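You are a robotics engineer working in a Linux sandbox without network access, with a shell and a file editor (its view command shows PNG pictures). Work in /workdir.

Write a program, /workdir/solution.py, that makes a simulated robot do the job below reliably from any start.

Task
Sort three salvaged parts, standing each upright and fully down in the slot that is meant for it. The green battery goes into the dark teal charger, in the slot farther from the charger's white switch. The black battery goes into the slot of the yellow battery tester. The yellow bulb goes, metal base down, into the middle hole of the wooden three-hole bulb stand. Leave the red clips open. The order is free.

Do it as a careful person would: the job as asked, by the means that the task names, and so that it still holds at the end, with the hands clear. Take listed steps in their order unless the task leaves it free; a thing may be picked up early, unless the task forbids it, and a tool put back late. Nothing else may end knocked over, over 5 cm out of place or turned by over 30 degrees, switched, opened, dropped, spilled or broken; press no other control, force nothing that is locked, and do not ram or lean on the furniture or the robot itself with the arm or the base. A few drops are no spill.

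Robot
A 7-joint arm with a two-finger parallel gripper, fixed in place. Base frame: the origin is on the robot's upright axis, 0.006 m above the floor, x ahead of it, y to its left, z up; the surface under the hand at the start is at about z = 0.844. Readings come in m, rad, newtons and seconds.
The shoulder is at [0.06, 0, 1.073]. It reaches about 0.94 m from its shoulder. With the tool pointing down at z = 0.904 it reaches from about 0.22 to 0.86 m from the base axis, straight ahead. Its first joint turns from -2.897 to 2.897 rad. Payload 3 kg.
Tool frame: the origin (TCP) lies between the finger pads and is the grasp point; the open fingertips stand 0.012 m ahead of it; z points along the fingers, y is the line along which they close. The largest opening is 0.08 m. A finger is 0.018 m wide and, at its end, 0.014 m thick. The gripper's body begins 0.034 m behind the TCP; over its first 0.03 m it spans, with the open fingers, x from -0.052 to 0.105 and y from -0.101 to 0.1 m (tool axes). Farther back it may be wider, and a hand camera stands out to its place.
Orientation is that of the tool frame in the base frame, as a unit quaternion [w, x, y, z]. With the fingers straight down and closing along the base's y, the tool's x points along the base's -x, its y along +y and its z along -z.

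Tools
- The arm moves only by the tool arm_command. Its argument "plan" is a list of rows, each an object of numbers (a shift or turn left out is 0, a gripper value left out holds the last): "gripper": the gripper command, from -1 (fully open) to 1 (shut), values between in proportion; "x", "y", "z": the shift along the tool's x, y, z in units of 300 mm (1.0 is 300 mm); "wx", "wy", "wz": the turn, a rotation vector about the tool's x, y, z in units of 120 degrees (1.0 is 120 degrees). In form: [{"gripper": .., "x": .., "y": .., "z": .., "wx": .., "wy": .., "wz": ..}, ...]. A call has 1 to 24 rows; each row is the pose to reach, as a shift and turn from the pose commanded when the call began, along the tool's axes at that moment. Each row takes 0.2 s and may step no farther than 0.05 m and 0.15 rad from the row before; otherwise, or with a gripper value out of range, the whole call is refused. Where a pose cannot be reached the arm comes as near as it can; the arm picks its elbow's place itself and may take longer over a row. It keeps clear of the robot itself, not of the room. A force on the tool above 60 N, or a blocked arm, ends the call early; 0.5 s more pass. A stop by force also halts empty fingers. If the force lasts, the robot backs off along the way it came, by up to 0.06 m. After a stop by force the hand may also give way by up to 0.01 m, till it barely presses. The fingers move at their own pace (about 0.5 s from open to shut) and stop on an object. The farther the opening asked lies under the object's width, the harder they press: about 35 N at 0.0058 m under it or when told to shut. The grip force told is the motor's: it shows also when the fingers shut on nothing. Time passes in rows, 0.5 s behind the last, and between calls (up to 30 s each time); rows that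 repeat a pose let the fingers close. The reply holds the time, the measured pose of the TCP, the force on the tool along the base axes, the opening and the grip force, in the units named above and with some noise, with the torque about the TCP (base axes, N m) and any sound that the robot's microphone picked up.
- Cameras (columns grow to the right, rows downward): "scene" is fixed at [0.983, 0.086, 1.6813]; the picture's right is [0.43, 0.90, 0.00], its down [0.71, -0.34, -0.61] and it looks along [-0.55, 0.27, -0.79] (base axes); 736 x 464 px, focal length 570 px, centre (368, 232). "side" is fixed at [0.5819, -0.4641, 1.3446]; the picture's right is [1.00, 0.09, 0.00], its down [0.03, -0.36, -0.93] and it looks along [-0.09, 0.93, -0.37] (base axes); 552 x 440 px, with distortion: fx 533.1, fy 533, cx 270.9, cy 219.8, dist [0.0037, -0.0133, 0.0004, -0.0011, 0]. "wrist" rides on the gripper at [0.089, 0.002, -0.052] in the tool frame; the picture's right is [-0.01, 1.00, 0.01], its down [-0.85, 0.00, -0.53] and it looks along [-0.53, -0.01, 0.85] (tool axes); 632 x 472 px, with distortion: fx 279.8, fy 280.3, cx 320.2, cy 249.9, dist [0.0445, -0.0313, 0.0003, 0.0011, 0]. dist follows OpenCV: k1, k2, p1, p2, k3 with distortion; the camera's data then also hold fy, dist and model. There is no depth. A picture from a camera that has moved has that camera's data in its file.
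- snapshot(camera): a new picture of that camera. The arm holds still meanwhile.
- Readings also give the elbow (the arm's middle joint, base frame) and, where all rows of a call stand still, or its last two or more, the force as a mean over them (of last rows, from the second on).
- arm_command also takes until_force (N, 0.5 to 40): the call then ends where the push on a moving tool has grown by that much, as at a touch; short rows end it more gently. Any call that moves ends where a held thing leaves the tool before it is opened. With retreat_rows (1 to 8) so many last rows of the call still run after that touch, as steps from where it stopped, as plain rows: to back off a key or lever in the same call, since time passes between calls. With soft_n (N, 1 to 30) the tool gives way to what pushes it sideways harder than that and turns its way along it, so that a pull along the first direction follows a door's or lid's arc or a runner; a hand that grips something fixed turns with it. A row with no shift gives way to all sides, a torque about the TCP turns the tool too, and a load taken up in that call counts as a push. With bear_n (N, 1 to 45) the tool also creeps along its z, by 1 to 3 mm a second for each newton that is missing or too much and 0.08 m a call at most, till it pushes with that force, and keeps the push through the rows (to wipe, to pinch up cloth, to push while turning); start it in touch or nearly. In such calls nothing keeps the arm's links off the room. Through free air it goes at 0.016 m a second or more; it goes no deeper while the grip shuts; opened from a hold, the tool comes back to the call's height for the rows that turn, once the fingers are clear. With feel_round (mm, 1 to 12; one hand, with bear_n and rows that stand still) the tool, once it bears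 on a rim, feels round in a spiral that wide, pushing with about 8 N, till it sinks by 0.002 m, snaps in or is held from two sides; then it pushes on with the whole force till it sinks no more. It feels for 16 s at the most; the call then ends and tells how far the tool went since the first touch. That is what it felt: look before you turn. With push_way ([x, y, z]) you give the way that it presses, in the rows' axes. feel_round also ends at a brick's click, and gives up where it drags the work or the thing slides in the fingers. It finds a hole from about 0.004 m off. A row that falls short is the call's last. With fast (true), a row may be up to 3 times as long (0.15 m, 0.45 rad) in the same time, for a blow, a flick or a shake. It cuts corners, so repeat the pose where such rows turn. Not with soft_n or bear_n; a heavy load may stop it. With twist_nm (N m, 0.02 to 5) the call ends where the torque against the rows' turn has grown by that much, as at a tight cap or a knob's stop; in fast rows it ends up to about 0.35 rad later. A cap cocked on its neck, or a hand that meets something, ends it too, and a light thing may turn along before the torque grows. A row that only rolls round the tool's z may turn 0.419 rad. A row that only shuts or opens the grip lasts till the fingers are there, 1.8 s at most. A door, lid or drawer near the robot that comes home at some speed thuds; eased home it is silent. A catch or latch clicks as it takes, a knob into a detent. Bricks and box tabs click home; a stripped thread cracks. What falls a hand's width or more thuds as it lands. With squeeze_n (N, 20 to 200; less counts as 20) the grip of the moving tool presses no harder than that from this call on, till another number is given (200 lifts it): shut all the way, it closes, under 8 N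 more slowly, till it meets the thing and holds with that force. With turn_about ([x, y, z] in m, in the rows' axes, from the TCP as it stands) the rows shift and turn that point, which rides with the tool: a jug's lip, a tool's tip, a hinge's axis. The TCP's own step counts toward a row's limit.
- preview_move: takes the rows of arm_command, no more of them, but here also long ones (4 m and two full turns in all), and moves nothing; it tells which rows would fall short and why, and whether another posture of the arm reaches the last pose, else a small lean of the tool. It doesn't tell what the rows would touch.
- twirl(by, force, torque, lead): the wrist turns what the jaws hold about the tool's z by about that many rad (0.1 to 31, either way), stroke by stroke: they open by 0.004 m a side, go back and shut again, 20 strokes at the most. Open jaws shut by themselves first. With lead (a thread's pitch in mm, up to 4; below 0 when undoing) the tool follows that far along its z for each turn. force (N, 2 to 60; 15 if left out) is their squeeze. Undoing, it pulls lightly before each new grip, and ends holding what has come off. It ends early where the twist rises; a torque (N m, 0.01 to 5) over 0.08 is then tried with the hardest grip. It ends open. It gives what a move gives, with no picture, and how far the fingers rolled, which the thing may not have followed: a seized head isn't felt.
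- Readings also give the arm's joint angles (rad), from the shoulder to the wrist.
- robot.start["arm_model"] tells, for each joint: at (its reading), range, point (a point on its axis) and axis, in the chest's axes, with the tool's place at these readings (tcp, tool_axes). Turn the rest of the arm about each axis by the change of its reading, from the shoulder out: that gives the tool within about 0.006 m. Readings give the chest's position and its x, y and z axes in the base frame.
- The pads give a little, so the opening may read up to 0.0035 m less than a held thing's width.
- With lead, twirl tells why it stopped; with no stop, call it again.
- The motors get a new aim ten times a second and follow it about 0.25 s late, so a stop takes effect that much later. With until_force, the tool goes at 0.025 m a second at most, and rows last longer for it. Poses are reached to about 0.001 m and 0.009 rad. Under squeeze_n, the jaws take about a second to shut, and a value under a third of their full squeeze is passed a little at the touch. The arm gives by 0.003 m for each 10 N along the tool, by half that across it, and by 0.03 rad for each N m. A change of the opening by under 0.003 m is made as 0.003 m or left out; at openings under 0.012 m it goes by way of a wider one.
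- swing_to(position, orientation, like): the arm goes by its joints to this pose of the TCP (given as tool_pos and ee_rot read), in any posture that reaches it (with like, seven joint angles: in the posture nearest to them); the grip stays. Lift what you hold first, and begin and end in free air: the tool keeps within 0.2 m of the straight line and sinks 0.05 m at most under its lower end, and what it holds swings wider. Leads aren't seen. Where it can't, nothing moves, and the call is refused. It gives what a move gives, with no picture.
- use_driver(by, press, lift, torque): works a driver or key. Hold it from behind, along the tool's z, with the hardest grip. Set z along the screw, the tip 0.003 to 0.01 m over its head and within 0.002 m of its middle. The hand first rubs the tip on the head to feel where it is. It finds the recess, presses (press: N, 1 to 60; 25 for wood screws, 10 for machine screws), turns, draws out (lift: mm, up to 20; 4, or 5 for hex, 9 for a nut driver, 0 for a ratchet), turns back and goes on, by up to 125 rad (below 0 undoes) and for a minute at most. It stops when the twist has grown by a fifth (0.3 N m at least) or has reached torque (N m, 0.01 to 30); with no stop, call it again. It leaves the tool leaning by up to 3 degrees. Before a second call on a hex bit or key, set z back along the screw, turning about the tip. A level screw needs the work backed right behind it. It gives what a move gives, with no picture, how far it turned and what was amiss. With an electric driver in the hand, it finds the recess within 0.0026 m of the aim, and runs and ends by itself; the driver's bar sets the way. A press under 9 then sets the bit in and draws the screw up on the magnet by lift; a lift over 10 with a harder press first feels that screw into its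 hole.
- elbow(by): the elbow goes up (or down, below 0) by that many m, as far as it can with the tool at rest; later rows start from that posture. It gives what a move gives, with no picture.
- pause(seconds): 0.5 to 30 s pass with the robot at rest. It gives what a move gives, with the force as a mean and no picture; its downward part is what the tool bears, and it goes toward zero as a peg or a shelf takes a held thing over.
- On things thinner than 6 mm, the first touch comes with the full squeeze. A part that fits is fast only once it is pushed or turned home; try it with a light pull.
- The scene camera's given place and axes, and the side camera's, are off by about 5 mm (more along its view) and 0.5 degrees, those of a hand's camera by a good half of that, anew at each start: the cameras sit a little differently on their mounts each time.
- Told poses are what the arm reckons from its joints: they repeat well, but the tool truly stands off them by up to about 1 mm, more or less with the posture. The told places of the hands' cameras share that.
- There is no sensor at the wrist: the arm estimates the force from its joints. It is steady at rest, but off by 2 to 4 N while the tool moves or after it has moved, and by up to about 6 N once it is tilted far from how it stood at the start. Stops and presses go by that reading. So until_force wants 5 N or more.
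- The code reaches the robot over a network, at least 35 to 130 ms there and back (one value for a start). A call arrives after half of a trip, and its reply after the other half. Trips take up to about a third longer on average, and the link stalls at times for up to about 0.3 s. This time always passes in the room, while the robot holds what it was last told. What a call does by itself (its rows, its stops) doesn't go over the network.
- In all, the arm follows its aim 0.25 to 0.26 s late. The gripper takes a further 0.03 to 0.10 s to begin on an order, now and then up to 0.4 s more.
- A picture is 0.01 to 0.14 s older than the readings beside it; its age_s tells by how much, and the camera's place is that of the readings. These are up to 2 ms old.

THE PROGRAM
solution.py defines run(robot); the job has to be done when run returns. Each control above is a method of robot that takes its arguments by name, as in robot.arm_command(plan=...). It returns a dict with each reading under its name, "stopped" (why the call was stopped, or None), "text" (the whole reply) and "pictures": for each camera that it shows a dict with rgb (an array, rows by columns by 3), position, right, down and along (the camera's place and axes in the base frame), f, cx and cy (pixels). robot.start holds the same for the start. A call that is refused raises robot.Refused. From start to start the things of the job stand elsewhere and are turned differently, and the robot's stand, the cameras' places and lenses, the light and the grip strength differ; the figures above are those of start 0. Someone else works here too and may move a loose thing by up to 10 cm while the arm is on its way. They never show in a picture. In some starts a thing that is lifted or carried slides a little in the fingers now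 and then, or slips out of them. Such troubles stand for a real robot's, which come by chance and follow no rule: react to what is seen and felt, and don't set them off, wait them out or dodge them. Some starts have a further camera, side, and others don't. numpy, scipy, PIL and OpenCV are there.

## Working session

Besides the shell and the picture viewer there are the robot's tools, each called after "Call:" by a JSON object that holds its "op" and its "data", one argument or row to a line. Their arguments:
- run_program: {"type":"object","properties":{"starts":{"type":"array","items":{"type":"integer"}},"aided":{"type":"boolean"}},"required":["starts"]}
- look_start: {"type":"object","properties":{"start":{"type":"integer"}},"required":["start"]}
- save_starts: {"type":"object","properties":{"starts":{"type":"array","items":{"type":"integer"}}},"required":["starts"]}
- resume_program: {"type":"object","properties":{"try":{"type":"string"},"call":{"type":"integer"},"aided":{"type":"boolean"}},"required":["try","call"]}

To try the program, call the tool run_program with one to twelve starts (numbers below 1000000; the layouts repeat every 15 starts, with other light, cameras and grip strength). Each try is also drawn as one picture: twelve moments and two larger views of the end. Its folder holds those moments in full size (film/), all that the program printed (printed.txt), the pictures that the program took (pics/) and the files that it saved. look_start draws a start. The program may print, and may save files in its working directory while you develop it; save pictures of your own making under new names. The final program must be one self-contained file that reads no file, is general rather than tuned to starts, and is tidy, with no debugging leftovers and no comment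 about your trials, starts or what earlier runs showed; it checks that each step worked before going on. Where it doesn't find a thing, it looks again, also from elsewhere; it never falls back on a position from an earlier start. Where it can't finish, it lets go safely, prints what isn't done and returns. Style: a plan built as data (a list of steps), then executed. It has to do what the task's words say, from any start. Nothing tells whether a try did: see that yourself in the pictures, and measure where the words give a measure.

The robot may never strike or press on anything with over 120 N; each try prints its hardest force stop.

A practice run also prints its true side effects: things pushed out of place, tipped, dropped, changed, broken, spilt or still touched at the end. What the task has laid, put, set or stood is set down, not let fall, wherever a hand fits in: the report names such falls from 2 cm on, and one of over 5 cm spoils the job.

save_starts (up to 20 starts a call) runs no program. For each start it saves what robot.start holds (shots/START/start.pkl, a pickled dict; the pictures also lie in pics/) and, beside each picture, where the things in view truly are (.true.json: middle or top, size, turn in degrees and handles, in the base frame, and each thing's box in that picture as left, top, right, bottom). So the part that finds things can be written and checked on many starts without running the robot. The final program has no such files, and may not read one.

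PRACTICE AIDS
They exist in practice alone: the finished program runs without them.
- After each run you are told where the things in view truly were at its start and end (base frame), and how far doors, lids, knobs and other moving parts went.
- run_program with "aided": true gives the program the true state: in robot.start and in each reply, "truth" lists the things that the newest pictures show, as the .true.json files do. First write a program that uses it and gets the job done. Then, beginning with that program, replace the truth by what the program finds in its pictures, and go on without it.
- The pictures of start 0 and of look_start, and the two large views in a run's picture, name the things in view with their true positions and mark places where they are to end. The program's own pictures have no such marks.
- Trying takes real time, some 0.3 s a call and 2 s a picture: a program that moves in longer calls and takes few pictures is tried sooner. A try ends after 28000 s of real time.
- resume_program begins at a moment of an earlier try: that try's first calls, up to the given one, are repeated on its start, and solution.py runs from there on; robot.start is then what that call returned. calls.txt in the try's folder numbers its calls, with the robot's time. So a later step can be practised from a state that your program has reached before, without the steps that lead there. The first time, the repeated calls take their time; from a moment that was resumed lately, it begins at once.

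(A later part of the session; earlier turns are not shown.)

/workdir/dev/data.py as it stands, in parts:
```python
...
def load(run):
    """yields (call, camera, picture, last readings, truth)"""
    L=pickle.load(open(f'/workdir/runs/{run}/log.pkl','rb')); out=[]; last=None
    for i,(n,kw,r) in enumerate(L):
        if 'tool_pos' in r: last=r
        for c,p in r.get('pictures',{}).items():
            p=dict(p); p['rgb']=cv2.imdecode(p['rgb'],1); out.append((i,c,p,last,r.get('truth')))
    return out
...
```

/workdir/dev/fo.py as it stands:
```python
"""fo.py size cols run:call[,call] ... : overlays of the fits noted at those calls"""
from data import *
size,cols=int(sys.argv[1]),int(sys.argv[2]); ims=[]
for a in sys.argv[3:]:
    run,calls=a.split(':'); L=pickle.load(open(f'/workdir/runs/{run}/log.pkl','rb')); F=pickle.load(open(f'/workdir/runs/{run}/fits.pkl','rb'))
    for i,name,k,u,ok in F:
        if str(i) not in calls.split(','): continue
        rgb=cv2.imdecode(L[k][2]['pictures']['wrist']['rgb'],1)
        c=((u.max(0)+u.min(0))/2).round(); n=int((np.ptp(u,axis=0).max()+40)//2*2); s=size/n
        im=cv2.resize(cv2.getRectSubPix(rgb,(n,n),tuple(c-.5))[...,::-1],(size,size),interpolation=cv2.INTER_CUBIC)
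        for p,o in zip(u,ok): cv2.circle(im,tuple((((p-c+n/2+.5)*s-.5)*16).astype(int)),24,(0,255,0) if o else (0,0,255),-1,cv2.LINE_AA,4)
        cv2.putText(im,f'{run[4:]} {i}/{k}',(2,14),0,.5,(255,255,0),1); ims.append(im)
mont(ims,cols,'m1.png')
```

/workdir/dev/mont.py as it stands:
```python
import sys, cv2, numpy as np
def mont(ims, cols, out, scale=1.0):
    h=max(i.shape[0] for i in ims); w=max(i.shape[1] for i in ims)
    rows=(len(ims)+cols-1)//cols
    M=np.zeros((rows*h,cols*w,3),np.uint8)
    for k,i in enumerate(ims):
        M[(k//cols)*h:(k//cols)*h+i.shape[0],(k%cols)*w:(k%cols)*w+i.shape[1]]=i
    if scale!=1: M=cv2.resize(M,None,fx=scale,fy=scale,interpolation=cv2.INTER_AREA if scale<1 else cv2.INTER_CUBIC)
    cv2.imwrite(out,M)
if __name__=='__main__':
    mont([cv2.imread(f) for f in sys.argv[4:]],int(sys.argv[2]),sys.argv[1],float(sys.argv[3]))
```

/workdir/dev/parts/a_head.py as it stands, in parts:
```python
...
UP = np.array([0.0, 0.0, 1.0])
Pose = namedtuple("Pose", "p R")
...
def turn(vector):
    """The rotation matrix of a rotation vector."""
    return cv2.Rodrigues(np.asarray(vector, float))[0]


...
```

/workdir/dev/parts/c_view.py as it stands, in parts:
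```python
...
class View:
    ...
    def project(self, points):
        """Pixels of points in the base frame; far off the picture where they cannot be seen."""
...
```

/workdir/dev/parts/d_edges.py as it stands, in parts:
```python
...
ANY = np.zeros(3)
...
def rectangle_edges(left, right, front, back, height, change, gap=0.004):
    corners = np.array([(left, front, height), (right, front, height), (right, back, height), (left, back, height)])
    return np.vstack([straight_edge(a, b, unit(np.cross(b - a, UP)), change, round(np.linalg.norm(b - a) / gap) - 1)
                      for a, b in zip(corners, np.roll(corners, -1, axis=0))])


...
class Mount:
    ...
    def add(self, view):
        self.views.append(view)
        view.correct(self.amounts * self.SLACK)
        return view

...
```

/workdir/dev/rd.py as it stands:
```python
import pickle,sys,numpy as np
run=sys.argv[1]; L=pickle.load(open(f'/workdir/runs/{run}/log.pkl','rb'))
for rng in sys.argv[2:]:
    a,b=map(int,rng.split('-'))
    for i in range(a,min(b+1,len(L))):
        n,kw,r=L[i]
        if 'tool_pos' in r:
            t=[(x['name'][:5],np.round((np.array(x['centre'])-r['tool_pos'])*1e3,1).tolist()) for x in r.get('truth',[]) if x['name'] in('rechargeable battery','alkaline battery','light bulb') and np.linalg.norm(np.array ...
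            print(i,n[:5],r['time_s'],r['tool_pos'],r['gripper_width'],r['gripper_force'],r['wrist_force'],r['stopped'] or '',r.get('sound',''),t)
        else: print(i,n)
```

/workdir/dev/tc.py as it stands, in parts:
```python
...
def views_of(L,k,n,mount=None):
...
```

Call:
{"op": "run_program", "data": {
  "starts": [49,55,56,57,58,59],
  "aided": true
}}

```text
start 49: the program ran to its end; ended at 361 s after 276 calls; force stops 0; side effects: none; picture: runs/012_start49/film.png
truly, at the start (base frame, m): rechargeable battery middle [0.57, 0.282, 0.879], turned 52.0 degrees; left charger slot top [0.85, 0.259, 0.884], turned -87.0 degrees; alkaline battery middle [0.548, 0.162, 0.879], turned 83.0 degrees; battery tester slot top [0.454, -0.044, 0.878], turned -86.0 degrees; light bulb middle [0.867, -0.126, 0.943], turned -87.0 degrees; middle bulb stand hole top [0.628, -0.018, 0.861], turned -95.0 degrees; battery tester clip middle [0.476, -0.043, 0.946], turned to 100.0 degrees (shut 0.0, open 100.0); battery tester button middle [0.378, -0.05, 0.881], slid to -0.0 (shut 0.0, open 0.003); battery tester middle [0.418, -0.047, 0.889], turned -86.0 degrees; light bulb middle [0.634, 0.047, 0.915], turned -95.0 degrees; battery tray middle [0.592, 0.222, 0.86], turned -91.0 degrees; light bulb middle [0.622, -0.084, 0.915], turned -95.0 degrees; bulb stand middle [0.628, -0.018, 0.867], turned -95.0 degrees; used battery box middle [0.713, 0.308, 0.884], turned -87.0 degrees
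truly, at the end (base frame, m): rechargeable battery middle [0.85, 0.259, 0.909], turned 33.0 degrees; left charger slot top [0.85, 0.259, 0.884], turned -87.0 degrees; alkaline battery middle [0.455, -0.045, 0.903], turned 79.0 degrees; battery tester slot top [0.455, -0.044, 0.878], turned -86.0 degrees; light bulb middle [0.675, -0.21, 0.874], turned -156.0 degrees; middle bulb stand hole top [0.628, -0.018, 0.861], turned -95.0 degrees; used battery box middle [0.713, 0.308, 0.884], turned -87.0 degrees; left charger clip middle [0.871, 0.26, 0.952], turned to 100.0 degrees (shut 0.0, open 100.0); right charger clip middle [0.873, 0.22, 0.952], turned to 100.0 degrees (shut 0.0, open 100.0); battery charger middle [0.832, 0.213, 0.892], turned -87.0 degrees; battery charger switch middle [0.846, 0.164, 0.89], turned to -12.0 degrees (shut -12.0, open 12.0); battery charger cord middle [0.974, 0.256, 0.885]; battery charger plug middle [1.018, 0.281, 1.01], turned -87.0 degrees; battery tray middle [0.592, 0.222, 0.86], turned -91.0 degrees; blue cabinet drawer in the fifth row and first col middle [0.956, 0.181, 1.182], slid to 0.0 (shut 0.0, open 0.095); light bulb middle [0.634, 0.047, 0.915], turned -95.0 degrees
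truly, parts that move: battery tester clip turns from 0 (shut) to 100 (open) degrees: 100 at the start, 100 to 100 on the way, 100 at the end; battery tester button slides from 0 (shut) to 3 (open) mm: -0 at the start, -0 to -0 on the way, -0 at the end; right charger clip turns from 0 (shut) to 100 (open) degrees: 100 at the start, 100 to 100 on the way, 100 at the end; left charger clip turns from 0 (shut) to 100 (open) degrees: 100 at the start, 100 to 100 on the way, 100 at the end; battery charger switch turns from -12 (shut) to 12 (open) degrees: -12 at the start, -12 to -12 on the way, -12 at the end; blue cabinet drawer in the fifth row and first col slides from 0 (shut) to 95 (open) mm: 0 at the start, 0 to 0 on the way, 0 at the end; bulb tester switch turns from -12 (shut) to 12 (open) degrees: -12 at the start, -12 to -12 on the way, -12 at the end; blue cabinet drawer in the fifth row and fifth col slides from 0 (shut) to 95 (open) mm: 0 at the start, 0 to 0 on the way, 0 at the end
Trying again: standing the yellow bulb in the bulb stand, as it met the rim of the slot.
Trying again: standing the yellow bulb in the bulb stand, as it met the rim of the slot.
Trying again: standing the yellow bulb in the bulb stand, as it met the rim of the slot.
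Trying again: standing the yellow bulb in the bulb stand, as it met the rim of the slot.
Trying again: standing the yellow bulb in the bulb stand, as it met the rim of the slot.
Not done: standing the yellow bulb in the bulb stand, as it met the rim of the slot.

start 55: the program ran to its end; ended at 298 s after 172 calls; force stops 0; side effects: none; picture: runs/012_start55/film.png
truly, at the start (base frame, m): rechargeable battery middle [0.584, -0.036, 0.879], turned 119.0 degrees; left charger slot top [0.832, 0.047, 0.884], turned -93.0 degrees; alkaline battery middle [0.584, 0.114, 0.879], turned -35.0 degrees; battery tester slot top [0.421, -0.217, 0.878], turned -81.0 degrees; light bulb middle [0.814, -0.337, 0.943], turned -93.0 degrees; middle bulb stand hole top [0.58, -0.224, 0.861], turned -75.0 degrees; battery tester clip middle [0.442, -0.213, 0.946], turned to 100.0 degrees (shut 0.0, open 100.0); battery tester button middle [0.346, -0.229, 0.881], slid to -0.0 (shut 0.0, open 0.003); battery tester middle [0.385, -0.223, 0.889], turned -81.0 degrees; light bulb middle [0.563, -0.16, 0.915], turned -75.0 degrees; light bulb middle [0.597, -0.288, 0.915], turned -75.0 degrees; bulb stand middle [0.58, -0.224, 0.867], turned -75.0 degrees; game disc middle [0.55, -0.425, 0.871], turned -93.0 degrees; disc rest middle [0.55, -0.425, 0.86], turned -93.0 degrees; battery tray middle [0.573, 0.042, 0.86], turned -80.0 degrees; game disc middle [0.543, -0.58, 0.871], turned -43.0 degrees
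truly, at the end (base frame, m): rechargeable battery middle [0.584, -0.036, 0.879], turned 119.0 degrees; left charger slot top [0.832, 0.047, 0.884], turned -93.0 degrees; alkaline battery middle [0.422, -0.216, 0.903], turned 6.0 degrees; battery tester slot top [0.421, -0.217, 0.878], turned -81.0 degrees; light bulb middle [0.58, -0.224, 0.915], turned -65.0 degrees; middle bulb stand hole top [0.58, -0.224, 0.861], turned -75.0 degrees; battery tray middle [0.573, 0.042, 0.86], turned -80.0 degrees; light bulb middle [0.563, -0.16, 0.915], turned -75.0 degrees; used battery box middle [0.7, 0.108, 0.887], turned -93.0 degrees; bulb stand middle [0.58, -0.224, 0.867], turned -75.0 degrees; battery tester clip middle [0.442, -0.213, 0.946], turned to 100.0 degrees (shut 0.0, open 100.0); battery charger middle [0.81, 0.003, 0.892], turned -93.0 degrees; battery charger switch middle [0.819, -0.047, 0.89], turned to -12.0 degrees (shut -12.0, open 12.0); light bulb middle [0.597, -0.288, 0.915], turned -75.0 degrees; top left bench drawer middle [0.55, -0.075, 0.684], slid to 0.0 (shut 0.0, open 0.56); battery tester middle [0.385, -0.223, 0.889], turned -81.0 degrees
truly, parts that move: battery tester clip turns from 0 (shut) to 100 (open) degrees: 100 at the start, 100 to 100 on the way, 100 at the end; battery tester button slides from 0 (shut) to 3 (open) mm: -0 at the start, -0 to -0 on the way, -0 at the end; left charger clip turns from 0 (shut) to 100 (open) degrees: 100 at the start, 100 to 100 on the way, 100 at the end; right charger clip turns from 0 (shut) to 100 (open) degrees: 100 at the start, 100 to 100 on the way, 100 at the end; battery charger switch turns from -12 (shut) to 12 (open) degrees: -12 at the start, -12 to -12 on the way, -12 at the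 end; top left bench drawer slides from 0 (shut) to 560 (open) mm: 0 at the start, 0 to 0 on the way, 0 at the end; blue cabinet drawer in the fifth row and first col slides from 0 (shut) to 95 (open) mm: 0 at the start, 0 to 0 on the way, 0 at the end; blue cabinet drawer in the fifth row and second co slides from 0 (shut) to 95 (open) mm: 0 at the start, 0 to 0 on the way, 0 at the end
Trying again: standing the green battery in the charger, as it has been moved.
Trying again: standing the green battery in the charger, as it has been moved.
Trying again: standing the green battery in the charger, as it has been moved.
Trying again: standing the green battery in the charger, as it has been moved.
Trying again: standing the green battery in the charger, as it has been moved.
Not done: standing the green battery in the charger, as it has been moved.

start 56: the program ran to its end; ended at 485 s after 286 calls; force stops 0; side effects: none; picture: runs/012_start56/film.png
truly, at the start (base frame, m): rechargeable battery middle [0.543, 0.127, 0.871], turned -59.0 degrees; left charger slot top [0.831, 0.197, 0.876], turned -89.0 degrees; alkaline battery middle [0.584, 0.114, 0.871], turned 111.0 degrees; battery tester slot top [0.438, -0.104, 0.87], turned -94.0 degrees; light bulb middle [0.84, -0.188, 0.935], turned -89.0 degrees; middle bulb stand hole top [0.609, -0.085, 0.853], turned -70.0 degrees; battery tray middle [0.583, 0.153, 0.852], turned -69.0 degrees; light bulb middle [0.586, -0.023, 0.907], turned -70.0 degrees; used battery box middle [0.695, 0.249, 0.878], turned -89.0 degrees; battery tester clip middle [0.459, -0.105, 0.938], turned to 100.0 degrees (shut 0.0, open 100.0); battery tester button middle [0.362, -0.099, 0.873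], slid to -0.0 (shut 0.0, open 0.003); battery tester middle [0.402, -0.101, 0.881], turned -94.0 degrees; bulb stand middle [0.609, -0.085, 0.859], turned -70.0 degrees; left charger clip middle [0.853, 0.197, 0.944], turned to 100.0 degrees (shut 0.0, open 100.0); light bulb middle [0.632, -0.147, 0.907], turned -70.0 degrees; battery charger middle [0.812, 0.151, 0.884], turned -89.0 degrees
truly, at the end (base frame, m): rechargeable battery middle [0.543, 0.127, 0.871], turned -59.0 degrees; left charger slot top [0.831, 0.197, 0.876], turned -89.0 degrees; alkaline battery middle [0.584, 0.18, 0.852], turned -17.0 degrees; battery tester slot top [0.438, -0.104, 0.87], turned -94.0 degrees; light bulb middle [0.609, -0.085, 0.907], turned -57.0 degrees; middle bulb stand hole top [0.609, -0.085, 0.853], turned -70.0 degrees; right charger clip middle [0.854, 0.157, 0.944], turned to 100.0 degrees (shut 0.0, open 100.0); battery charger switch middle [0.825, 0.102, 0.882], turned to -12.0 degrees (shut -12.0, open 12.0); left charger clip middle [0.853, 0.197, 0.944], turned to 100.0 degrees (shut 0.0, open 100.0); battery charger middle [0.812, 0.151, 0.884], turned -89.0 degrees; battery charger cord middle [0.955, 0.192, 0.877]; battery charger plug middle [1.0, 0.216, 1.002], turned -89.0 degrees; used battery box middle [0.695, 0.249, 0.878], turned -89.0 degrees; blue cabinet drawer in the fifth row and first col middle [0.936, 0.117, 1.174], slid to 0.0 (shut 0.0, open 0.095); blue cabinet drawer in the fifth row and second co middle [0.938, 0.036, 1.174], slid to 0.0 (shut 0.0, open 0.095); blue cabinet drawer in the fifth row and third col middle [0.94, -0.045, 1.174], slid to 0.0 (shut 0.0, open 0.095)
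truly, parts that move: battery tester clip turns from 0 (shut) to 100 (open) degrees: 100 at the start, 100 to 100 on the way, 100 at the end; battery tester button slides from 0 (shut) to 3 (open) mm: -0 at the start, -0 to -0 on the way, -0 at the end; left charger clip turns from 0 (shut) to 100 (open) degrees: 100 at the start, 100 to 100 on the way, 100 at the end; right charger clip turns from 0 (shut) to 100 (open) degrees: 100 at the start, 100 to 100 on the way, 100 at the end; battery charger switch turns from -12 (shut) to 12 (open) degrees: -12 at the start, -12 to -12 on the way, -12 at the end; top left bench drawer slides from 0 (shut) to 560 (open) mm: 0 at the start, 0 to 0 on the way, 0 at the end; blue cabinet drawer in the fifth row and first col slides from 0 (shut) to 95 (open) mm: 0 at the start, 0 to 0 on the way, 0 at the end; bulb tester switch turns from -12 (shut) to 12 (open) degrees: -12 at the start, -12 to -12 on the way, -12 at the end
Trying again: standing the black battery in the tester, as it slid too far down in the fingers.
Trying again: standing the black battery in the tester, as it slipped out of the fingers.
Trying again: standing the black battery in the tester, as the black battery was not found.
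Trying again: standing the black battery in the tester, as the black battery was not found.
Trying again: standing the black battery in the tester, as the black battery was not found.
Not done: standing the black battery in the tester, as the black battery was not found.
Trying again: standing the green battery in the charger, as there is no free way for the arm.
Trying again: standing the green battery in the charger, as there is no free way for the arm.
Trying again: standing the green battery in the charger, as there is no free way for the arm.
Trying again: standing the green battery in the charger, as there is no free way for the arm.
Trying again: standing the green battery in the charger, as there is no free way for the arm.
Not done: standing the green battery in the charger, as there is no free way for the arm.

start 57: the program ran to its end; ended at 219 s after 112 calls; force stops 0; side effects: none; picture: runs/012_start57/film.png
truly, at the start (base frame, m): rechargeable battery middle [0.598, 0.182, 0.884], turned -148.0 degrees; left charger slot top [0.825, 0.158, 0.889], turned -85.0 degrees; alkaline battery middle [0.525, 0.107, 0.884], turned 22.0 degrees; battery tester slot top [0.455, -0.156, 0.883], turned -82.0 degrees; light bulb middle [0.858, -0.225, 0.948], turned -85.0 degrees; middle bulb stand hole top [0.606, -0.149, 0.866], turned -66.0 degrees; battery tray middle [0.575, 0.12, 0.865], turned -85.0 degrees; used battery box middle [0.686, 0.202, 0.889], turned -85.0 degrees; light bulb middle [0.579, -0.089, 0.92], turned -66.0 degrees; spare drawer knob middle [0.901, 0.096, 1.307], turned 119.0 degrees; left charger clip middle [0.847, 0.16, 0.957], turned to 100.0 degrees (shut 0.0, open 100.0); right charger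 clip middle [0.85, 0.12, 0.957], turned to 100.0 degrees (shut 0.0, open 100.0); cork middle [0.901, 0.096, 1.365], turned 17.0 degrees; spare drawer knob middle [0.908, 0.016, 1.187], turned -20.0 degrees; battery tester clip middle [0.476, -0.153, 0.951], turned to 100.0 degrees (shut 0.0, open 100.0); cork middle [0.908, 0.016, 1.245], turned -122.0 degrees
truly, at the end (base frame, m): rechargeable battery middle [0.826, 0.158, 0.914], turned -149.0 degrees; left charger slot top [0.825, 0.158, 0.889], turned -85.0 degrees; alkaline battery middle [0.455, -0.156, 0.908], turned 66.0 degrees; battery tester slot top [0.455, -0.156, 0.883], turned -82.0 degrees; light bulb middle [0.607, -0.148, 0.92], turned -49.0 degrees; middle bulb stand hole top [0.606, -0.149, 0.866], turned -66.0 degrees; used battery box middle [0.686, 0.202, 0.889], turned -85.0 degrees; left charger clip middle [0.847, 0.16, 0.957], turned to 100.0 degrees (shut 0.0, open 100.0); right charger clip middle [0.85, 0.12, 0.957], turned to 100.0 degrees (shut 0.0, open 100.0); battery charger middle [0.809, 0.112, 0.897], turned -85.0 degrees; battery charger switch middle [0.825, 0.063, 0.895], turned to -12.0 degrees (shut -12.0, open 12.0); battery tray middle [0.575, 0.12, 0.865], turned -85.0 degrees; battery charger cord middle [0.949, 0.161, 0.89]; battery charger plug middle [0.992, 0.188, 1.015], turned -85.0 degrees; blue cabinet drawer in the fifth row and first col middle [0.935, 0.085, 1.187], slid to 0.0 (shut 0.0, open 0.095); spare drawer knob middle [0.908, 0.016, 1.187], turned -20.0 degrees
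truly, parts that move: left charger clip turns from 0 (shut) to 100 (open) degrees: 100 at the start, 100 to 100 on the way, 100 at the end; right charger clip turns from 0 (shut) to 100 (open) degrees: 100 at the start, 100 to 100 on the way, 100 at the end; battery tester clip turns from 0 (shut) to 100 (open) degrees: 100 at the start, 100 to 100 on the way, 100 at the end; battery tester button slides from 0 (shut) to 3 (open) mm: -0 at the start, -0 to -0 on the way, -0 at the end; battery charger switch turns from -12 (shut) to 12 (open) degrees: -12 at the start, -12 to -12 on the way, -12 at the end; blue cabinet drawer in the fifth row and first col slides from 0 (shut) to 95 (open) mm: 0 at the start, 0 to 0 on the way, 0 at the end; bulb tester switch turns from -12 (shut) to 12 (open) degrees: -12 at the start, -12 to -12 on the way, -12 at the end; blue cabinet drawer in the fifth row and fourth co slides from 0 (shut) to 95 (open) mm: 0 at the start, 0 to 0 on the way, 0 at the end

start 58: the program ran to its end; ended at 231 s after 130 calls; force stops 0; side effects: none; picture: runs/012_start58/film.png
truly, at the start (base frame, m): rechargeable battery middle [0.588, 0.22, 0.88], turned -169.0 degrees; left charger slot top [0.812, 0.19, 0.884], turned -84.0 degrees; alkaline battery middle [0.538, 0.107, 0.88], turned 135.0 degrees; battery tester slot top [0.428, -0.143, 0.878], turned -90.0 degrees; light bulb middle [0.851, -0.193, 0.943], turned -84.0 degrees; middle bulb stand hole top [0.588, -0.109, 0.862], turned -66.0 degrees; battery tester clip middle [0.45, -0.143, 0.946], turned to 100.0 degrees (shut 0.0, open 100.0); battery tester button middle [0.352, -0.143, 0.881], slid to -0.0 (shut 0.0, open 0.003); battery tester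 middle [0.392, -0.143, 0.889], turned -90.0 degrees; light bulb middle [0.561, -0.048, 0.915], turned -66.0 degrees; light bulb middle [0.615, -0.169, 0.915], turned -66.0 degrees; bulb stand middle [0.588, -0.109, 0.867], turned -66.0 degrees; game disc middle [0.602, -0.318, 0.873], turned -84.0 degrees; disc rest middle [0.602, -0.318, 0.861], turned -84.0 degrees; battery tray middle [0.554, 0.139, 0.86], turned -78.0 degrees
truly, at the end (base frame, m): rechargeable battery middle [0.813, 0.19, 0.91], turned -176.0 degrees; left charger slot top [0.812, 0.19, 0.884], turned -84.0 degrees; alkaline battery middle [0.428, -0.143, 0.904], turned 136.0 degrees; battery tester slot top [0.428, -0.143, 0.878], turned -90.0 degrees; light bulb middle [0.588, -0.11, 0.915], turned 145.0 degrees; middle bulb stand hole top [0.588, -0.109, 0.862], turned -66.0 degrees; used battery box middle [0.672, 0.231, 0.884], turned -84.0 degrees; left charger clip middle [0.834, 0.192, 0.953], turned to 100.0 degrees (shut 0.0, open 100.0); right charger clip middle [0.838, 0.153, 0.953], turned to 100.0 degrees (shut 0.0, open 100.0); battery charger middle [0.797, 0.143, 0.892], turned -84.0 degrees; battery charger switch middle [0.814, 0.095, 0.891], turned to -12.0 degrees (shut -12.0, open 12.0); battery charger cord middle [0.936, 0.195, 0.886]; battery tray middle [0.554, 0.139, 0.86], turned -78.0 degrees; battery charger plug middle [0.979, 0.222, 1.011], turned -84.0 degrees; cabinet foot middle [0.912, 0.103, 1.176], turned -36.0 degrees; blue cabinet drawer in the fifth row and first col middle [0.923, 0.119, 1.183], slid to 0.0 (shut 0.0, open 0.095)
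truly, parts that move: battery tester clip turns from 0 (shut) to 100 (open) degrees: 100 at the start, 100 to 100 on the way, 100 at the end; battery tester button slides from 0 (shut) to 3 (open) mm: -0 at the start, -0 to -0 on the way, -0 at the end; left charger clip turns from 0 (shut) to 100 (open) degrees: 100 at the start, 100 to 100 on the way, 100 at the end; right charger clip turns from 0 (shut) to 100 (open) degrees: 100 at the start, 100 to 100 on the way, 100 at the end; battery charger switch turns from -12 (shut) to 12 (open) degrees: -12 at the start, -12 to -12 on the way, -12 at the end; top left bench drawer slides from 0 (shut) to 560 (open) mm: 0 at the start, 0 to 0 on the way, 0 at the end; blue cabinet drawer in the fifth row and first col slides from 0 (shut) to 95 (open) mm: 0 at the start, 0 to 0 on the way, 0 at the end; blue cabinet drawer in the fifth row and second co slides from 0 (shut) to 95 (open) mm: 0 at the start, 0 to 0 on the way, 0 at the end
Trying again: standing the green battery in the charger, as it has been moved.

start 59: the program ran to its end; ended at 211 s after 110 calls; force stops 0; side effects: none; picture: runs/012_start59/film.png
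truly, at the start (base frame, m): rechargeable battery middle [0.651, 0.059, 0.877], turned -59.0 degrees; left charger slot top [0.855, 0.136, 0.882], turned -94.0 degrees; alkaline battery middle [0.596, 0.155, 0.877], turned -160.0 degrees; battery tester slot top [0.439, -0.122, 0.876], turned -91.0 degrees; light bulb middle [0.83, -0.248, 0.941], turned -94.0 degrees; middle bulb stand hole top [0.586, -0.117, 0.859], turned -91.0 degrees; battery tester clip middle [0.46, -0.123, 0.944], turned to 100.0 degrees (shut 0.0, open 100.0); battery tester button middle [0.363, -0.121, 0.879], slid to -0.0 (shut 0.0, open 0.003); battery tester middle [0.403, -0.122, 0.887], turned -91.0 degrees; light bulb middle [0.585, -0.183, 0.913], turned -91.0 degrees; light bulb middle [0.586, -0.051, 0.913], turned -91.0 degrees; bulb stand middle [0.586, -0.117, 0.865], turned -91.0 degrees; game disc middle [0.564, -0.331, 0.87], turned -94.0 degrees; disc rest middle [0.564, -0.331, 0.859], turned -94.0 degrees
truly, at the end (base frame, m): rechargeable battery middle [0.855, 0.136, 0.907], turned -11.0 degrees; left charger slot top [0.855, 0.136, 0.882], turned -94.0 degrees; alkaline battery middle [0.439, -0.122, 0.901], turned -166.0 degrees; battery tester slot top [0.439, -0.122, 0.876], turned -91.0 degrees; light bulb middle [0.586, -0.117, 0.913], turned 108.0 degrees; middle bulb stand hole top [0.586, -0.117, 0.859], turned -91.0 degrees; used battery box middle [0.723, 0.2, 0.884], turned -94.0 degrees; left charger clip middle [0.876, 0.135, 0.95], turned to 100.0 degrees (shut 0.0, open 100.0); right charger clip middle [0.874, 0.095, 0.95], turned to 100.0 degrees (shut 0.0, open 100.0); battery charger middle [0.832, 0.093, 0.89], turned -94.0 degrees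; battery charger switch middle [0.84, 0.042, 0.888], turned to -12.0 degrees (shut -12.0, open 12.0); battery charger cord middle [0.978, 0.12, 0.883]; battery charger plug middle [1.024, 0.141, 1.008], turned -94.0 degrees; battery tray middle [0.594, 0.137, 0.858], turned -88.0 degrees; blue cabinet drawer in the fifth row and first col middle [0.952, 0.047, 1.18], slid to 0.0 (shut 0.0, open 0.095); light bulb middle [0.586, -0.051, 0.913], turned -91.0 degrees
truly, parts that move: battery tester clip turns from 0 (shut) to 100 (open) degrees: 100 at the start, 100 to 100 on the way, 100 at the end; battery tester button slides from 0 (shut) to 3 (open) mm: -0 at the start, -0 to -0 on the way, -0 at the end; right charger clip turns from 0 (shut) to 100 (open) degrees: 100 at the start, 100 to 100 on the way, 100 at the end; top left bench drawer slides from 0 (shut) to 560 (open) mm: 0 at the start, 0 to 0 on the way, 0 at the end; left charger clip turns from 0 (shut) to 100 (open) degrees: 100 at the start, 100 to 100 on the way, 100 at the end; battery charger switch turns from -12 (shut) to 12 (open) degrees: -12 at the start, -12 to -12 on the way, -12 at the end; blue cabinet drawer in the fifth row and first col slides from 0 (shut) to 95 (open) mm: 0 at the start, 0 to 0 on the way, 0 at the end; bulb tester switch turns from -12 (shut) to 12 (open) degrees: -12 at the start, -12 to -12 on the way, -12 at the end
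```

```bash
cd /workdir/runs && grep -h "in hand\|short\|TROUBLE\|REFUSED\|grip \[\|measure yellow\|measure bulb" 012_start49/notes.txt | cut -c1-140 | head -16; cd ../dev; python3 rd.py 012_start49 32-37 | cut -c1-170; cd ../runs; echo; grep -h "TROUBLE\|grip \[\|measure green\|colour green" 012_start55/notes.txt 012_start58/notes.txt| cut -c1-150 | sed -n '3,11p;38,52p'; echo;  grep -h "in hand\|TROUBLE\|REFUSED\|grip \[" 012_start56/notes.txt | cut -c1-150 | head -9; grep -h "colour" 012_*/notes.txt | awk '{print $2,$4,$5}' | sort -k1,1 -k2,2n | awk '{a[$1]=a[$1]" "($1=="yellow"?$3:$2)} END{for(k in a) print k,a[k]}'
```

```text
[23] measure bulb stand 2 [ 0.628 -0.019  0.862] moved [-4.055  2.559  0.429] support 0.98 ERR [-0.2 -1.5  1.4]
[23] measure bulb stand 2 [ 0.628 -0.019  0.862] moved [1.941 2.558 0.041] support 0.98 ERR [-0.2 -1.5  1.4]
[23] measure bulb stand 2 [ 0.624 -0.002  0.866] moved [7.812 5.729 3.646] support 0.27 ERR [-4.4 15.7  5. ]
[23] measure bulb stand 2 [ 0.625 -0.052  0.863] moved [ -5.285 -11.878   0.29 ] support 0.49 ERR [ -3.5 -33.9   1.7]
[27] measure yellow bulb 2 [ 0.867 -0.128  0.966] moved [-10.535  -0.47    2.964] support 0.88 ERR [ 0.1 -1.7 -0.1]
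[27] measure yellow bulb 2 [ 0.867 -0.128  0.966] moved [ 0.259  0.134 -0.228] support 0.87 ERR [ 0.1 -1.7 -0.1]
[27] measure yellow bulb 2 [ 0.868 -0.138  0.943] moved [-5.068  6.713  2.624] support 0.28 ERR [  0.7 -11.7 -23.3]
[27] measure yellow bulb 2 [ 0.876 -0.128  0.936] moved [-8.341 -5.132 -1.683] support 0.25 ERR [  9.4  -2.3 -30. ]
[27] grip [  0. -31. -90.] 0.62 pick yaw 94
[30] measure yellow bulb 1 [ 0.866 -0.128  0.966] moved [-0.572  0.12   0.498] support 0.93 ERR [-0.5 -1.6  0.4]
[32] measure yellow bulb 1 [ 0.866 -0.127  0.966] moved [-0.604  0.396 -0.396] support 0.81 ERR [-0.5 -1.3 -0.5]
[35] in hand [ 0.6 -1.   2.2] [1. 4.] support 0.93 ERR [-0.7 -1.4  0.1]
[38] in hand [-0.4 -0.6  7.7] [-25.  23.] support 0.46 ERR [ 4.6 -0.9 -2.1]
[38] measure bulb stand 1 [ 0.628 -0.02   0.863] moved [ 0.34  -0.256  0.159] support 0.98 ERR [ 0.1 -1.7  1.6]
[41] short 18.6 [-1.2 -0.4  1.3] [-0.04  0.5   0.01  1.6  -0.    1.56 -1.5 ] TRUE OFFSET [-5. -1. 75.] tilt 11
[45] TROUBLE it met the rim of the slot
32 snapshot
33 arm_c 94.3 [0.8654, -0.1277, 0.9684] 0.0595 62.9 [-1.5, -0.5, -0.3]   [('light', [0.6, 1.7, -25.4])]
34 arm_c 95.9 [0.8659, -0.1279, 1.0015] 0.0595 62.7 [-0.7, 0.3, -1.4]   [('light', [1.1, 1.9, -25.5])]
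35 snapshot
36 arm_c 98.7 [0.8395, -0.125, 1.044] 0.0595 61.9 [-0.6, -0.5, -1.5]   [('light', [1.5, 1.0, -26.0])]
37 swing 103.6 [0.6276, -0.0191, 1.0608] 0.0582 53.6 [0.0, -0.9, -0.9]   [('light', [-8.6, 2.1, -27.8])]

[64] colour green battery -0.33 0.19
[64] measure green battery 2 [ 0.584 -0.037  0.896] moved [-0.031  0.772  0.5  ] support 0.70 ERR [ 0.1 -1.2 -0.2]
[64] colour green battery -0.33 0.19
[64] measure green battery 2 [ 0.582 -0.051  0.9  ] moved [0.367 1.137 2.11 ] support 0.00 ERR [ -1.9 -14.9   4.6]
[64] grip [25.  0.  0.] 0.71 pick yaw -41
[98] measure green battery 2 [ 0.584 -0.036  0.896] moved [0.023 1.416 0.749] support 0.80 ERR [0.1 0.2 0.5]
[98] colour green battery -0.37 0.2
[98] measure green battery 2 [ 0.584 -0.036  0.896] moved [ 0.045 -2.108  3.213] support 0.80 ERR [0.1 0.2 0.5]
[98] colour green battery -0.37 0.2
[143] colour green battery -0.1 0.16
[144] TROUBLE it has been moved
[154] measure green battery 2 [ 0.584 -0.036  0.896] moved [-0.121  0.052  0.113] support 0.77 ERR [-0.   0.1  0.1]
[154] colour green battery -0.36 0.2
[154] measure green battery 2 [ 0.584 -0.036  0.896] moved [ 0.35  -2.363  3.469] support 0.77 ERR [0.  0.1 0.1]
[154] colour green battery -0.36 0.2
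[154] grip [19.   0.  -7.5] 0.64 pick yaw -34
[157] measure green battery 1 [ 0.585 -0.035  0.896] moved [0.528 0.773 0.226] support 0.68 ERR [0.5 0.9 0.3]
[157] colour green battery -0.11 0.16
[158] TROUBLE it has been moved
[168] measure green battery 2 [ 0.584 -0.036  0.896] moved [-0.145  0.064  0.168] support 0.77 ERR [-0.2  0.2  0.3]
[168] colour green battery -0.37 0.21
[168] measure green battery 2 [ 0.584 -0.036  0.896] moved [ 0.371 -2.034  3.1  ] support 0.77 ERR [-0.2  0.2  0.3]
[168] colour green battery -0.37 0.21
[168] grip [19.   0.  -7.5] 0.64 pick yaw -34

[27] grip [  0.  -28.   97.5] 0.75 pick yaw 101
[35] in hand [ 0.2 -0.4  3.1] [13. -9.] support 0.89 ERR [-0.5  0.3 -0.9]
[38] in hand [-0.2 -0.1  4.2] [-83.  25.] support 0.89 ERR [-0.4  0.4 -0.7]
[57] grip [16.   0.  -7.5] 0.45 pick yaw -34
[65] in hand [-2.1 -0.1 10.7] [ 0. 10.] support 0.95 ERR [-1.3 -0.4 -1.3]
[66] TROUBLE it slid too far down in the fingers
[77] grip [16.   0.  -7.5] 0.45 pick yaw -34
[85] in hand [ 2.1 -0.1 -3.1] [ 1. 12.] support 0.91 ERR [-0.8  0.4 -0.9]
[87] TROUBLE it slipped out of the fingers
colour  battery battery battery battery battery battery battery battery battery battery battery battery battery battery battery battery battery battery battery battery battery battery battery battery battery battery battery battery battery battery battery battery battery battery battery battery battery battery battery battery battery battery battery battery battery battery battery battery battery battery battery battery battery battery battery battery battery battery battery battery battery battery battery battery battery battery battery battery battery battery battery battery battery battery battery battery battery battery battery battery battery battery battery battery battery battery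 bulb bulb bulb bulb bulb bulb bulb bulb bulb bulb bulb bulb bulb bulb bulb bulb bulb bulb bulb bulb bulb bulb bulb bulb bulb bulb bulb bulb bulb
```

```bash
cd /workdir/runs; grep -h "colour" 012_*/notes.txt | awk '{print $3,($3=="yellow"?$6:$5)}' | sort -k1,1 -k2,2n | uniq | awk '{a[$1]=a[$1]" "$2} END{for(k in a) print k,a[k]}'; cd ../dev; python3 rd.py 012_start56 83-88 | cut -c1-190; grep -h "in hand\|short" ../runs/012_start49/notes.txt | cut -c1-140 | sed -n '4,8p'; for r in ../runs/01[012]_*; do python3 - $r <<'E'
import sys,pickle,numpy as np
L=pickle.load(open(sys.argv[1]+'/log.pkl','rb')); o=[]
for n,kw,r in L:
    if .05<r.get('gripper_width',0)<.065 and len(o)<7:
        t=min([x for x in r['truth'] if x['name']=='light bulb'],key=lambda x:np.linalg.norm(np.array(x['centre'])-r['tool_pos']))
        o.append('%s %.1f/%.0fN/%s°/%.0f'%(n[0],r['gripper_width']*1e3,r['gripper_force'],t.get('tilt'),1e3*np.linalg.norm(np.array(t['centre'])-r['tool_pos'])))
print(sys.argv[1][-11:],' '.join(o))
E
done; python3 fo.py 400 3 012_start49:35,38
```

```text
yellow  0.7 0.72 0.73 0.74 0.76 0.77 0.8 0.81 0.82 0.84 0.85 0.86 0.87 0.89
black  -0.38 -0.04 -0.02 -0.01 0.01 0.02 0.03 0.04 0.05 0.06 0.07 0.19 0.2 0.23
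green  -0.72 -0.67 -0.59 -0.57 -0.51 -0.48 -0.45 -0.44 -0.42 -0.41 -0.39 -0.37 -0.36 -0.35 -0.34 -0.33 -0.29 -0.24 -0.23 -0.21 -0.2 -0.18 -0.13 -0.12 -0.11 -0.1 -0.05
83 arm_c 170.7 [0.5823, 0.1146, 0.8837] 0.0137 20.8 [0.3, -0.5, 0.2]   [('recha', [-39.3, 12.4, -12.7]), ('alkal', [1.7, 0.4, -12.7])]
84 arm_c 172.2 [0.5823, 0.1147, 0.9174] 0.0137 20.8 [1.3, -1.4, 0.3]   [('recha', [-39.3, 12.3, -46.4]), ('alkal', [1.7, -0.7, -12.4])]
85 snapshot
86 arm_c 174.2 [0.5697, 0.1199, 0.9648] 0.0 16.5 [1.2, -1.5, -1.3] stopped in row 4: the held thing left the tool; the commanded pose is now the measured one  [('recha', [-26.7, 7.1, -93.8])
87 snapshot
88 arm_c 175.8 [0.551, 0.127, 1.0326] 0.0 16.5 [1.0, 1.1, -1.6]   []
[47] in hand [-0.5 -0.2  7.8] [7. 2.] support 0.44 ERR [ 5.6 -0.4 -1.8]
[50] short 20.5 [-0.4 -0.4 -0.1] [-0.05  0.51  0.02  1.59 -0.    1.57 -1.5 ] TRUE OFFSET [-7.  0. 75.] tilt 16
[54] short 20.1 [-0.9 -1.7  0.2] [-0.05  0.51  0.02  1.58 -0.01  1.57 -1.5 ] TRUE OFFSET [-5.  0. 75.] tilt 16
[58] short 20.6 [-0.4 -1.1  1.6] [-0.05  0.51  0.02  1.59 -0.01  1.57 -1.5 ] TRUE OFFSET [-7.  1. 75.] tilt 16
[62] short 20.6 [-1.2 -0.7  0.5] [-0.05  0.5   0.02  1.6  -0.01  1.57 -1.5 ] TRUE OFFSET [-9.  2. 75.] tilt 16
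/010_start0 a 60.2/34N/0°/27 a 60.2/35N/0°/27 a 60.2/35N/0°/27 s 60.2/35N/0°/27 s 60.0/34N/4°/26 a 60.0/33N/0°/26 a 60.0/33N/0°/27
/010_start5 a 60.2/46N/0°/25 a 60.2/46N/0°/25 a 60.2/46N/0°/25 s 59.8/42N/6°/26 a 59.8/43N/2°/26 a 59.8/43N/2°/26
/010_start6 a 60.0/36N/0°/25 a 61.4/0N/0°/25 a 60.0/36N/0°/25 s 60.0/36N/0°/26 a 60.0/36N/0°/26 a 60.0/36N/0°/25
/010_start9 a 60.5/22N/1°/25 a 60.5/22N/1°/26 a 60.5/22N/1°/26 s 60.5/21N/1°/25 a 60.5/22N/0°/26 a 60.5/22N/0°/25
011_start46 a 60.2/31N/1°/26 a 60.2/31N/1°/25 a 60.2/31N/1°/26 s 60.2/31N/0°/25 a 60.2/32N/1°/25 a 60.2/31N/1°/26
011_start47 a 61.0/40N/1°/25 a 61.0/40N/1°/25 a 61.0/40N/1°/25 s 60.6/38N/3°/25 a 60.6/39N/1°/26 a 60.6/39N/1°/26
011_start48 a 60.4/33N/0°/25 a 60.4/34N/0°/25 a 60.4/33N/0°/25 s 60.4/33N/0°/25 a 60.4/33N/0°/24 a 60.4/33N/0°/24
011_start49 a 59.7/63N/0°/26 a 59.7/63N/0°/27 a 59.7/63N/0°/26 s 59.4/61N/3°/26 a 59.4/62N/0°/26 a 59.4/61N/0°/26
011_start52 a 60.4/27N/0°/27 a 60.4/26N/0°/26 a 60.4/27N/0°/26 s 60.4/27N/0°/26 a 60.4/27N/0°/26 a 60.4/27N/0°/27
011_start53 a 60.8/55N/0°/25 a 60.6/55N/0°/25 a 60.6/54N/0°/26 s 60.6/54N/36°/26 s 60.6/55N/0°/25 a 60.6/55N/0°/25 a 60.6/55N/0°/26
012_start49 a 59.5/63N/0°/25 a 59.5/63N/0°/26 a 59.5/62N/1°/26 s 58.2/54N/12°/29 a 58.2/54N/11°/29 a 58.2/54N/11°/29 a 58.2/53N/11°/29
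012_start55 a 59.9/54N/1°/26 a 59.9/54N/1°/26 a 59.9/54N/1°/26 s 59.9/54N/1°/26 a 59.9/54N/0°/26 a 59.9/54N/0°/26
012_start56 a 60.5/21N/0°/25 a 60.5/21N/0°/25 a 60.5/21N/0°/24 s 59.8/20N/5°/25 a 59.8/20N/0°/26 a 59.8/20N/0°/26
012_start57 a 60.0/32N/1°/25 a 60.0/32N/1°/26 a 60.0/32N/1°/26 s 60.0/32N/0°/25 a 60.0/32N/0°/25 a 60.0/32N/0°/25
012_start58 a 60.4/54N/0°/26 a 60.4/54N/0°/26 a 60.4/54N/0°/25 s 60.4/54N/0°/25 s 60.4/54N/0°/26 a 60.4/54N/0°/26 a 60.4/54N/0°/26
012_start59 a 60.7/39N/0°/27 a 60.7/38N/0°/26 a 60.7/38N/0°/27 s 60.5/36N/33°/29 s 60.5/37N/4°/29 a 60.5/36N/0°/28 a 60.5/36N/0°/29
```

View /workdir/dev/m1.png

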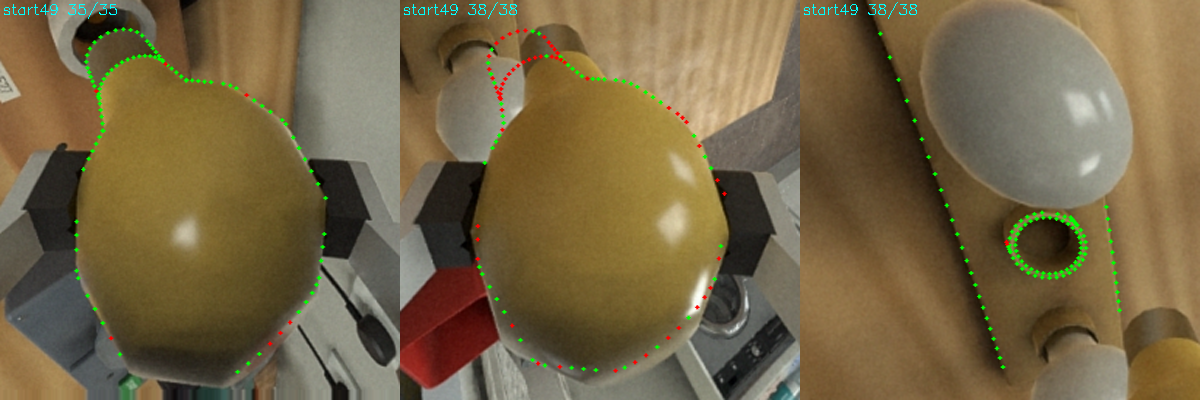

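```bash
cd /workdir/dev; python3 - <<'E'
import json,glob,numpy as np
s=set()
for f in glob.glob('/workdir/shots/*/pics/*.true.json'):
    d=json.load(open(f)); d=d if isinstance(d,list) else d.get('things',[])
    for t in d:
        if t['name'] in('battery tray','used battery box','alkaline battery'): s.add((t['name'],tuple(t['size'])))
print(sorted(s))
E
grep -l "" ../runs/00[1-8]_*/printed.txt | xargs grep -H -i "short\|stick\|push" | cut -c9-120 | awk 'NR<8'; cat > /tmp/t.py <<'E'
from tc import *
from mont import mont
ims=[]
for run,k in (('011_start49',76),('012_start56',77),('011_start49',34)):
    L=pickle.load(open(f'../runs/{run}/log.pkl','rb'))
    mount=np.array(re.findall(r'mount \[(.*?)\]',open(f'../runs/{run}/notes.txt').read())[1].split(),float)/1e3
    v=views_of(L,k,1,mount)[0]; t=next(x for x in L[0][2]['truth'] if x['name']=='battery tray')
    P=Pose(np.array(t['centre']),turn(UP*np.radians(t['yaw']))); a,b,c=np.array(t['size'])/2
    im=v.rgb.copy()
    for h,col in((c,(255,0,0)),(-c+.004,(0,255,0))):
        e=rectangle_edges(-a,a,-b,b,h,ANY)
        for u in v.project(e[:,:3]@P.R.T+P.p): cv2.circle(im,tuple(u.round().astype(int)),1,col,-1)
    ims.append(im[:330,:,::-1])
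mont(ims,2,'m1.png')
E
PYTHONPATH=. python3 /tmp/t.py
```

```text
[('alkaline battery', (0.014, 0.013, 0.05)), ('battery tray', (0.2, 0.13, 0.02)), ('used battery box', (0.084, 0.07, 0.073)), ('used battery box', (0.084, 0.071, 0.073)), ('used battery box', (0.085, 0.077, 0.073)), ('used battery box', (0.086, 0.073, 0.072)), ('used battery box', (0.09, 0.079, 0.068)), ('used battery box', (0.091, 0.076, 0.071)), ('used battery box', (0.092, 0.077, 0.071)), ('used battery box', (0.093, 0.073, 0.071)), ('used battery box', (0.094, 0.075, 0.068)), ('used battery box', (0.096, 0.069, 0.073))]Traceback (most recent call last):
  File "/tmp/t.py", line 1, in <module>
    from tc import *
  File "/workdir/dev/tc.py", line 2, in <module>
    import sys,glob,pickle,re,cv2,numpy as np,time
ModuleNotFoundError: No module named 'cv2'
```

View /workdir/dev/m1.png

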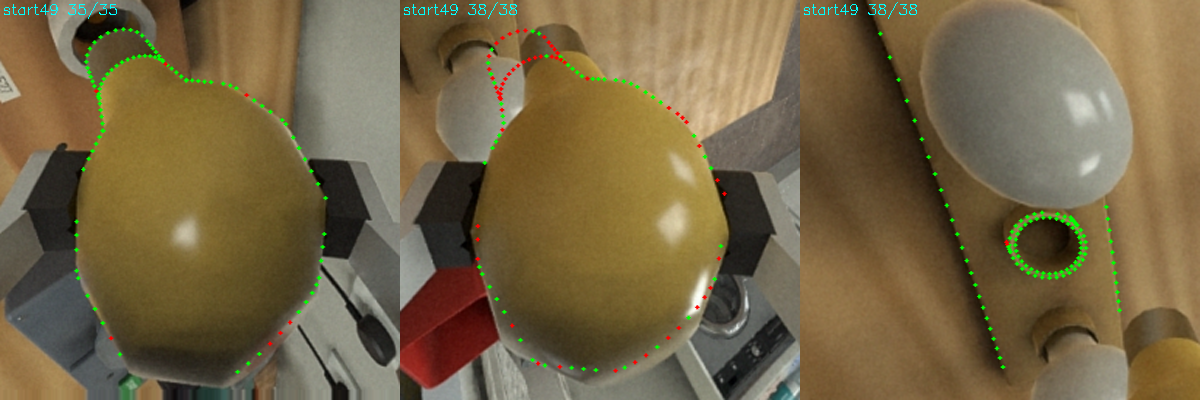

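```bash
cd /workdir/dev; python3 - < /tmp/t.py; ls ../runs | tr '\n' ' '; for f in ../runs/00[5-8]_*/printed.txt; do echo -n "${f:8:12} "; grep -i -o "short[^,]\{0,12\}\|depth[^,]\{0,12\}\|left [0-9.-]\{1,8\}" $f | tr '\n' ' '; echo; done | head -30; head -c 700 ../runs/008_start1/printed.txt
```

```text
003_start13 004_start13 005_start0 006_start1 006_start10 006_start11 006_start12 006_start2 006_start3 006_start4 006_start5 006_start6 006_start7 006_start8 006_start9 007_start2 008_start9 009_start0 009_start9 010_start0 010_start5 010_start6 010_start9 011_start46 011_start47 011_start48 011_start49 011_start52 011_start53 012_start49 012_start55 012_start56 012_start57 012_start58 012_start59 005_start0/p 
006_start1/p 
006_start10/ 
006_start11/ 
006_start12/ 
006_start2/p 
006_start3/p 
006_start4/p 
006_start5/p 
006_start6/p 
006_start7/p 
006_start8/p 
006_start9/p 
007_start2/p 
008_start9/p head: cannot open '../runs/008_start1/printed.txt' for reading: No such file or directory
```

View /workdir/dev/m1.png

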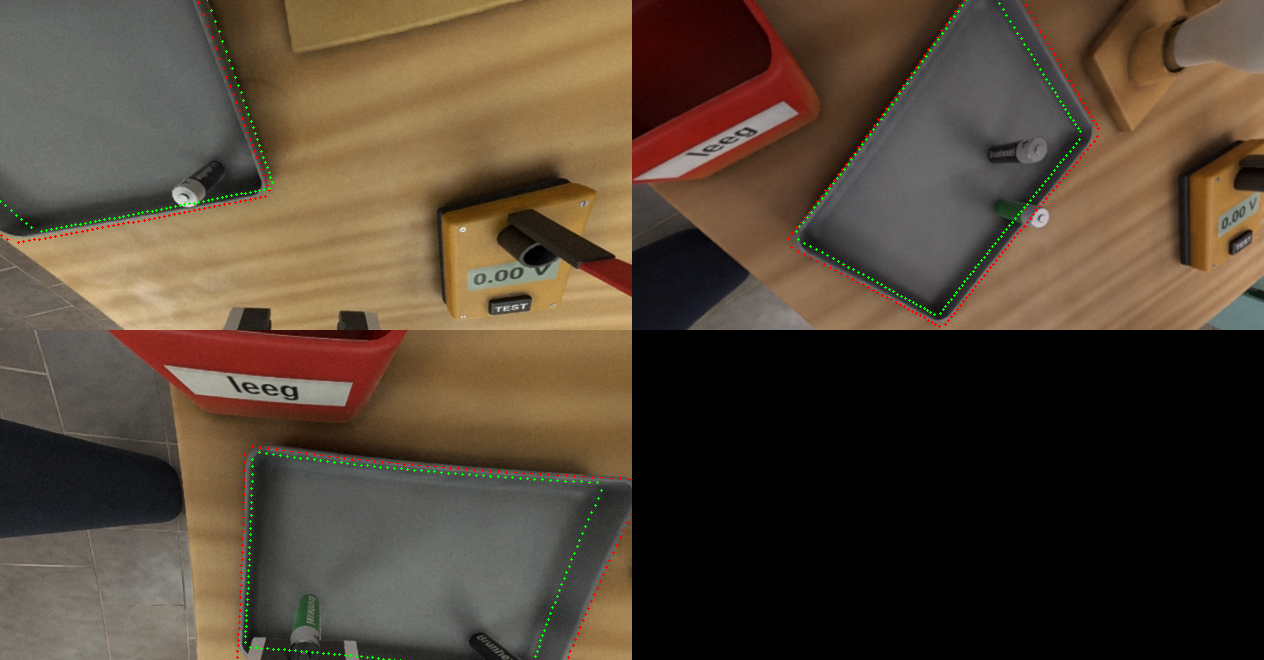

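```bash
cd /workdir/dev; head -c 500 ../runs/006_start9/printed.txt; echo; python3 - <<'E'
import pickle,glob,numpy as np
for f in sorted(glob.glob('../runs/0*/log.pkl')):
    L=pickle.load(open(f,'rb')); o=[]
    for i,(n,kw,r) in enumerate(L):
        if r.get('stopped') and 'force' in r['stopped'] and .01<r['gripper_width']<.015:
            T={t['name']:t for t in r.get('truth',[])}
            for b,h in(('rechargeable battery','left charger slot'),('alkaline battery','battery tester slot')):
                if b in T and h in T:
                    d=np.array(T[b]['centre'])-T[h]['top']
                    if np.linalg.norm(d[:2])<.01 and d[2]>.027: o.append((b[:4],i,round(d[2]*1e3)))
    if o: print(f[8:20],o)
E
```

```text
Traceback (most recent call last):
  File "<stdin>", line 4, in <module>
ValueError: too many values to unpack (expected 3)
```

```bash
cd /workdir/dev; python3 - <<'E'
import pickle,glob,numpy as np
for f in sorted(glob.glob('../runs/0*/log.pkl')):
    L=pickle.load(open(f,'rb')); o=[]
    if len(L[0])!=3: continue
    for i,(n,kw,r) in enumerate(L):
        if r.get('stopped') and 'force' in r['stopped'] and .01<r['gripper_width']<.015:
            T={t['name']:t for t in r.get('truth',[])}
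            for b,h in(('rechargeable battery','left charger slot'),('alkaline battery','battery tester slot')):
                if b in T and h in T:
                    d=np.array(T[b]['centre'])-T[h]['top']
                    if np.linalg.norm(d[:2])<.01 and d[2]>.027: o.append((b[:4],i,round(d[2]*1e3)))
    if o: print(f[8:20],o)
E
```

```text
006_start2/l [('rech', 22, 29)]
009_start9/l [('alka', 38, 33)]
011_start47/ [('rech', 40, 41)]
```

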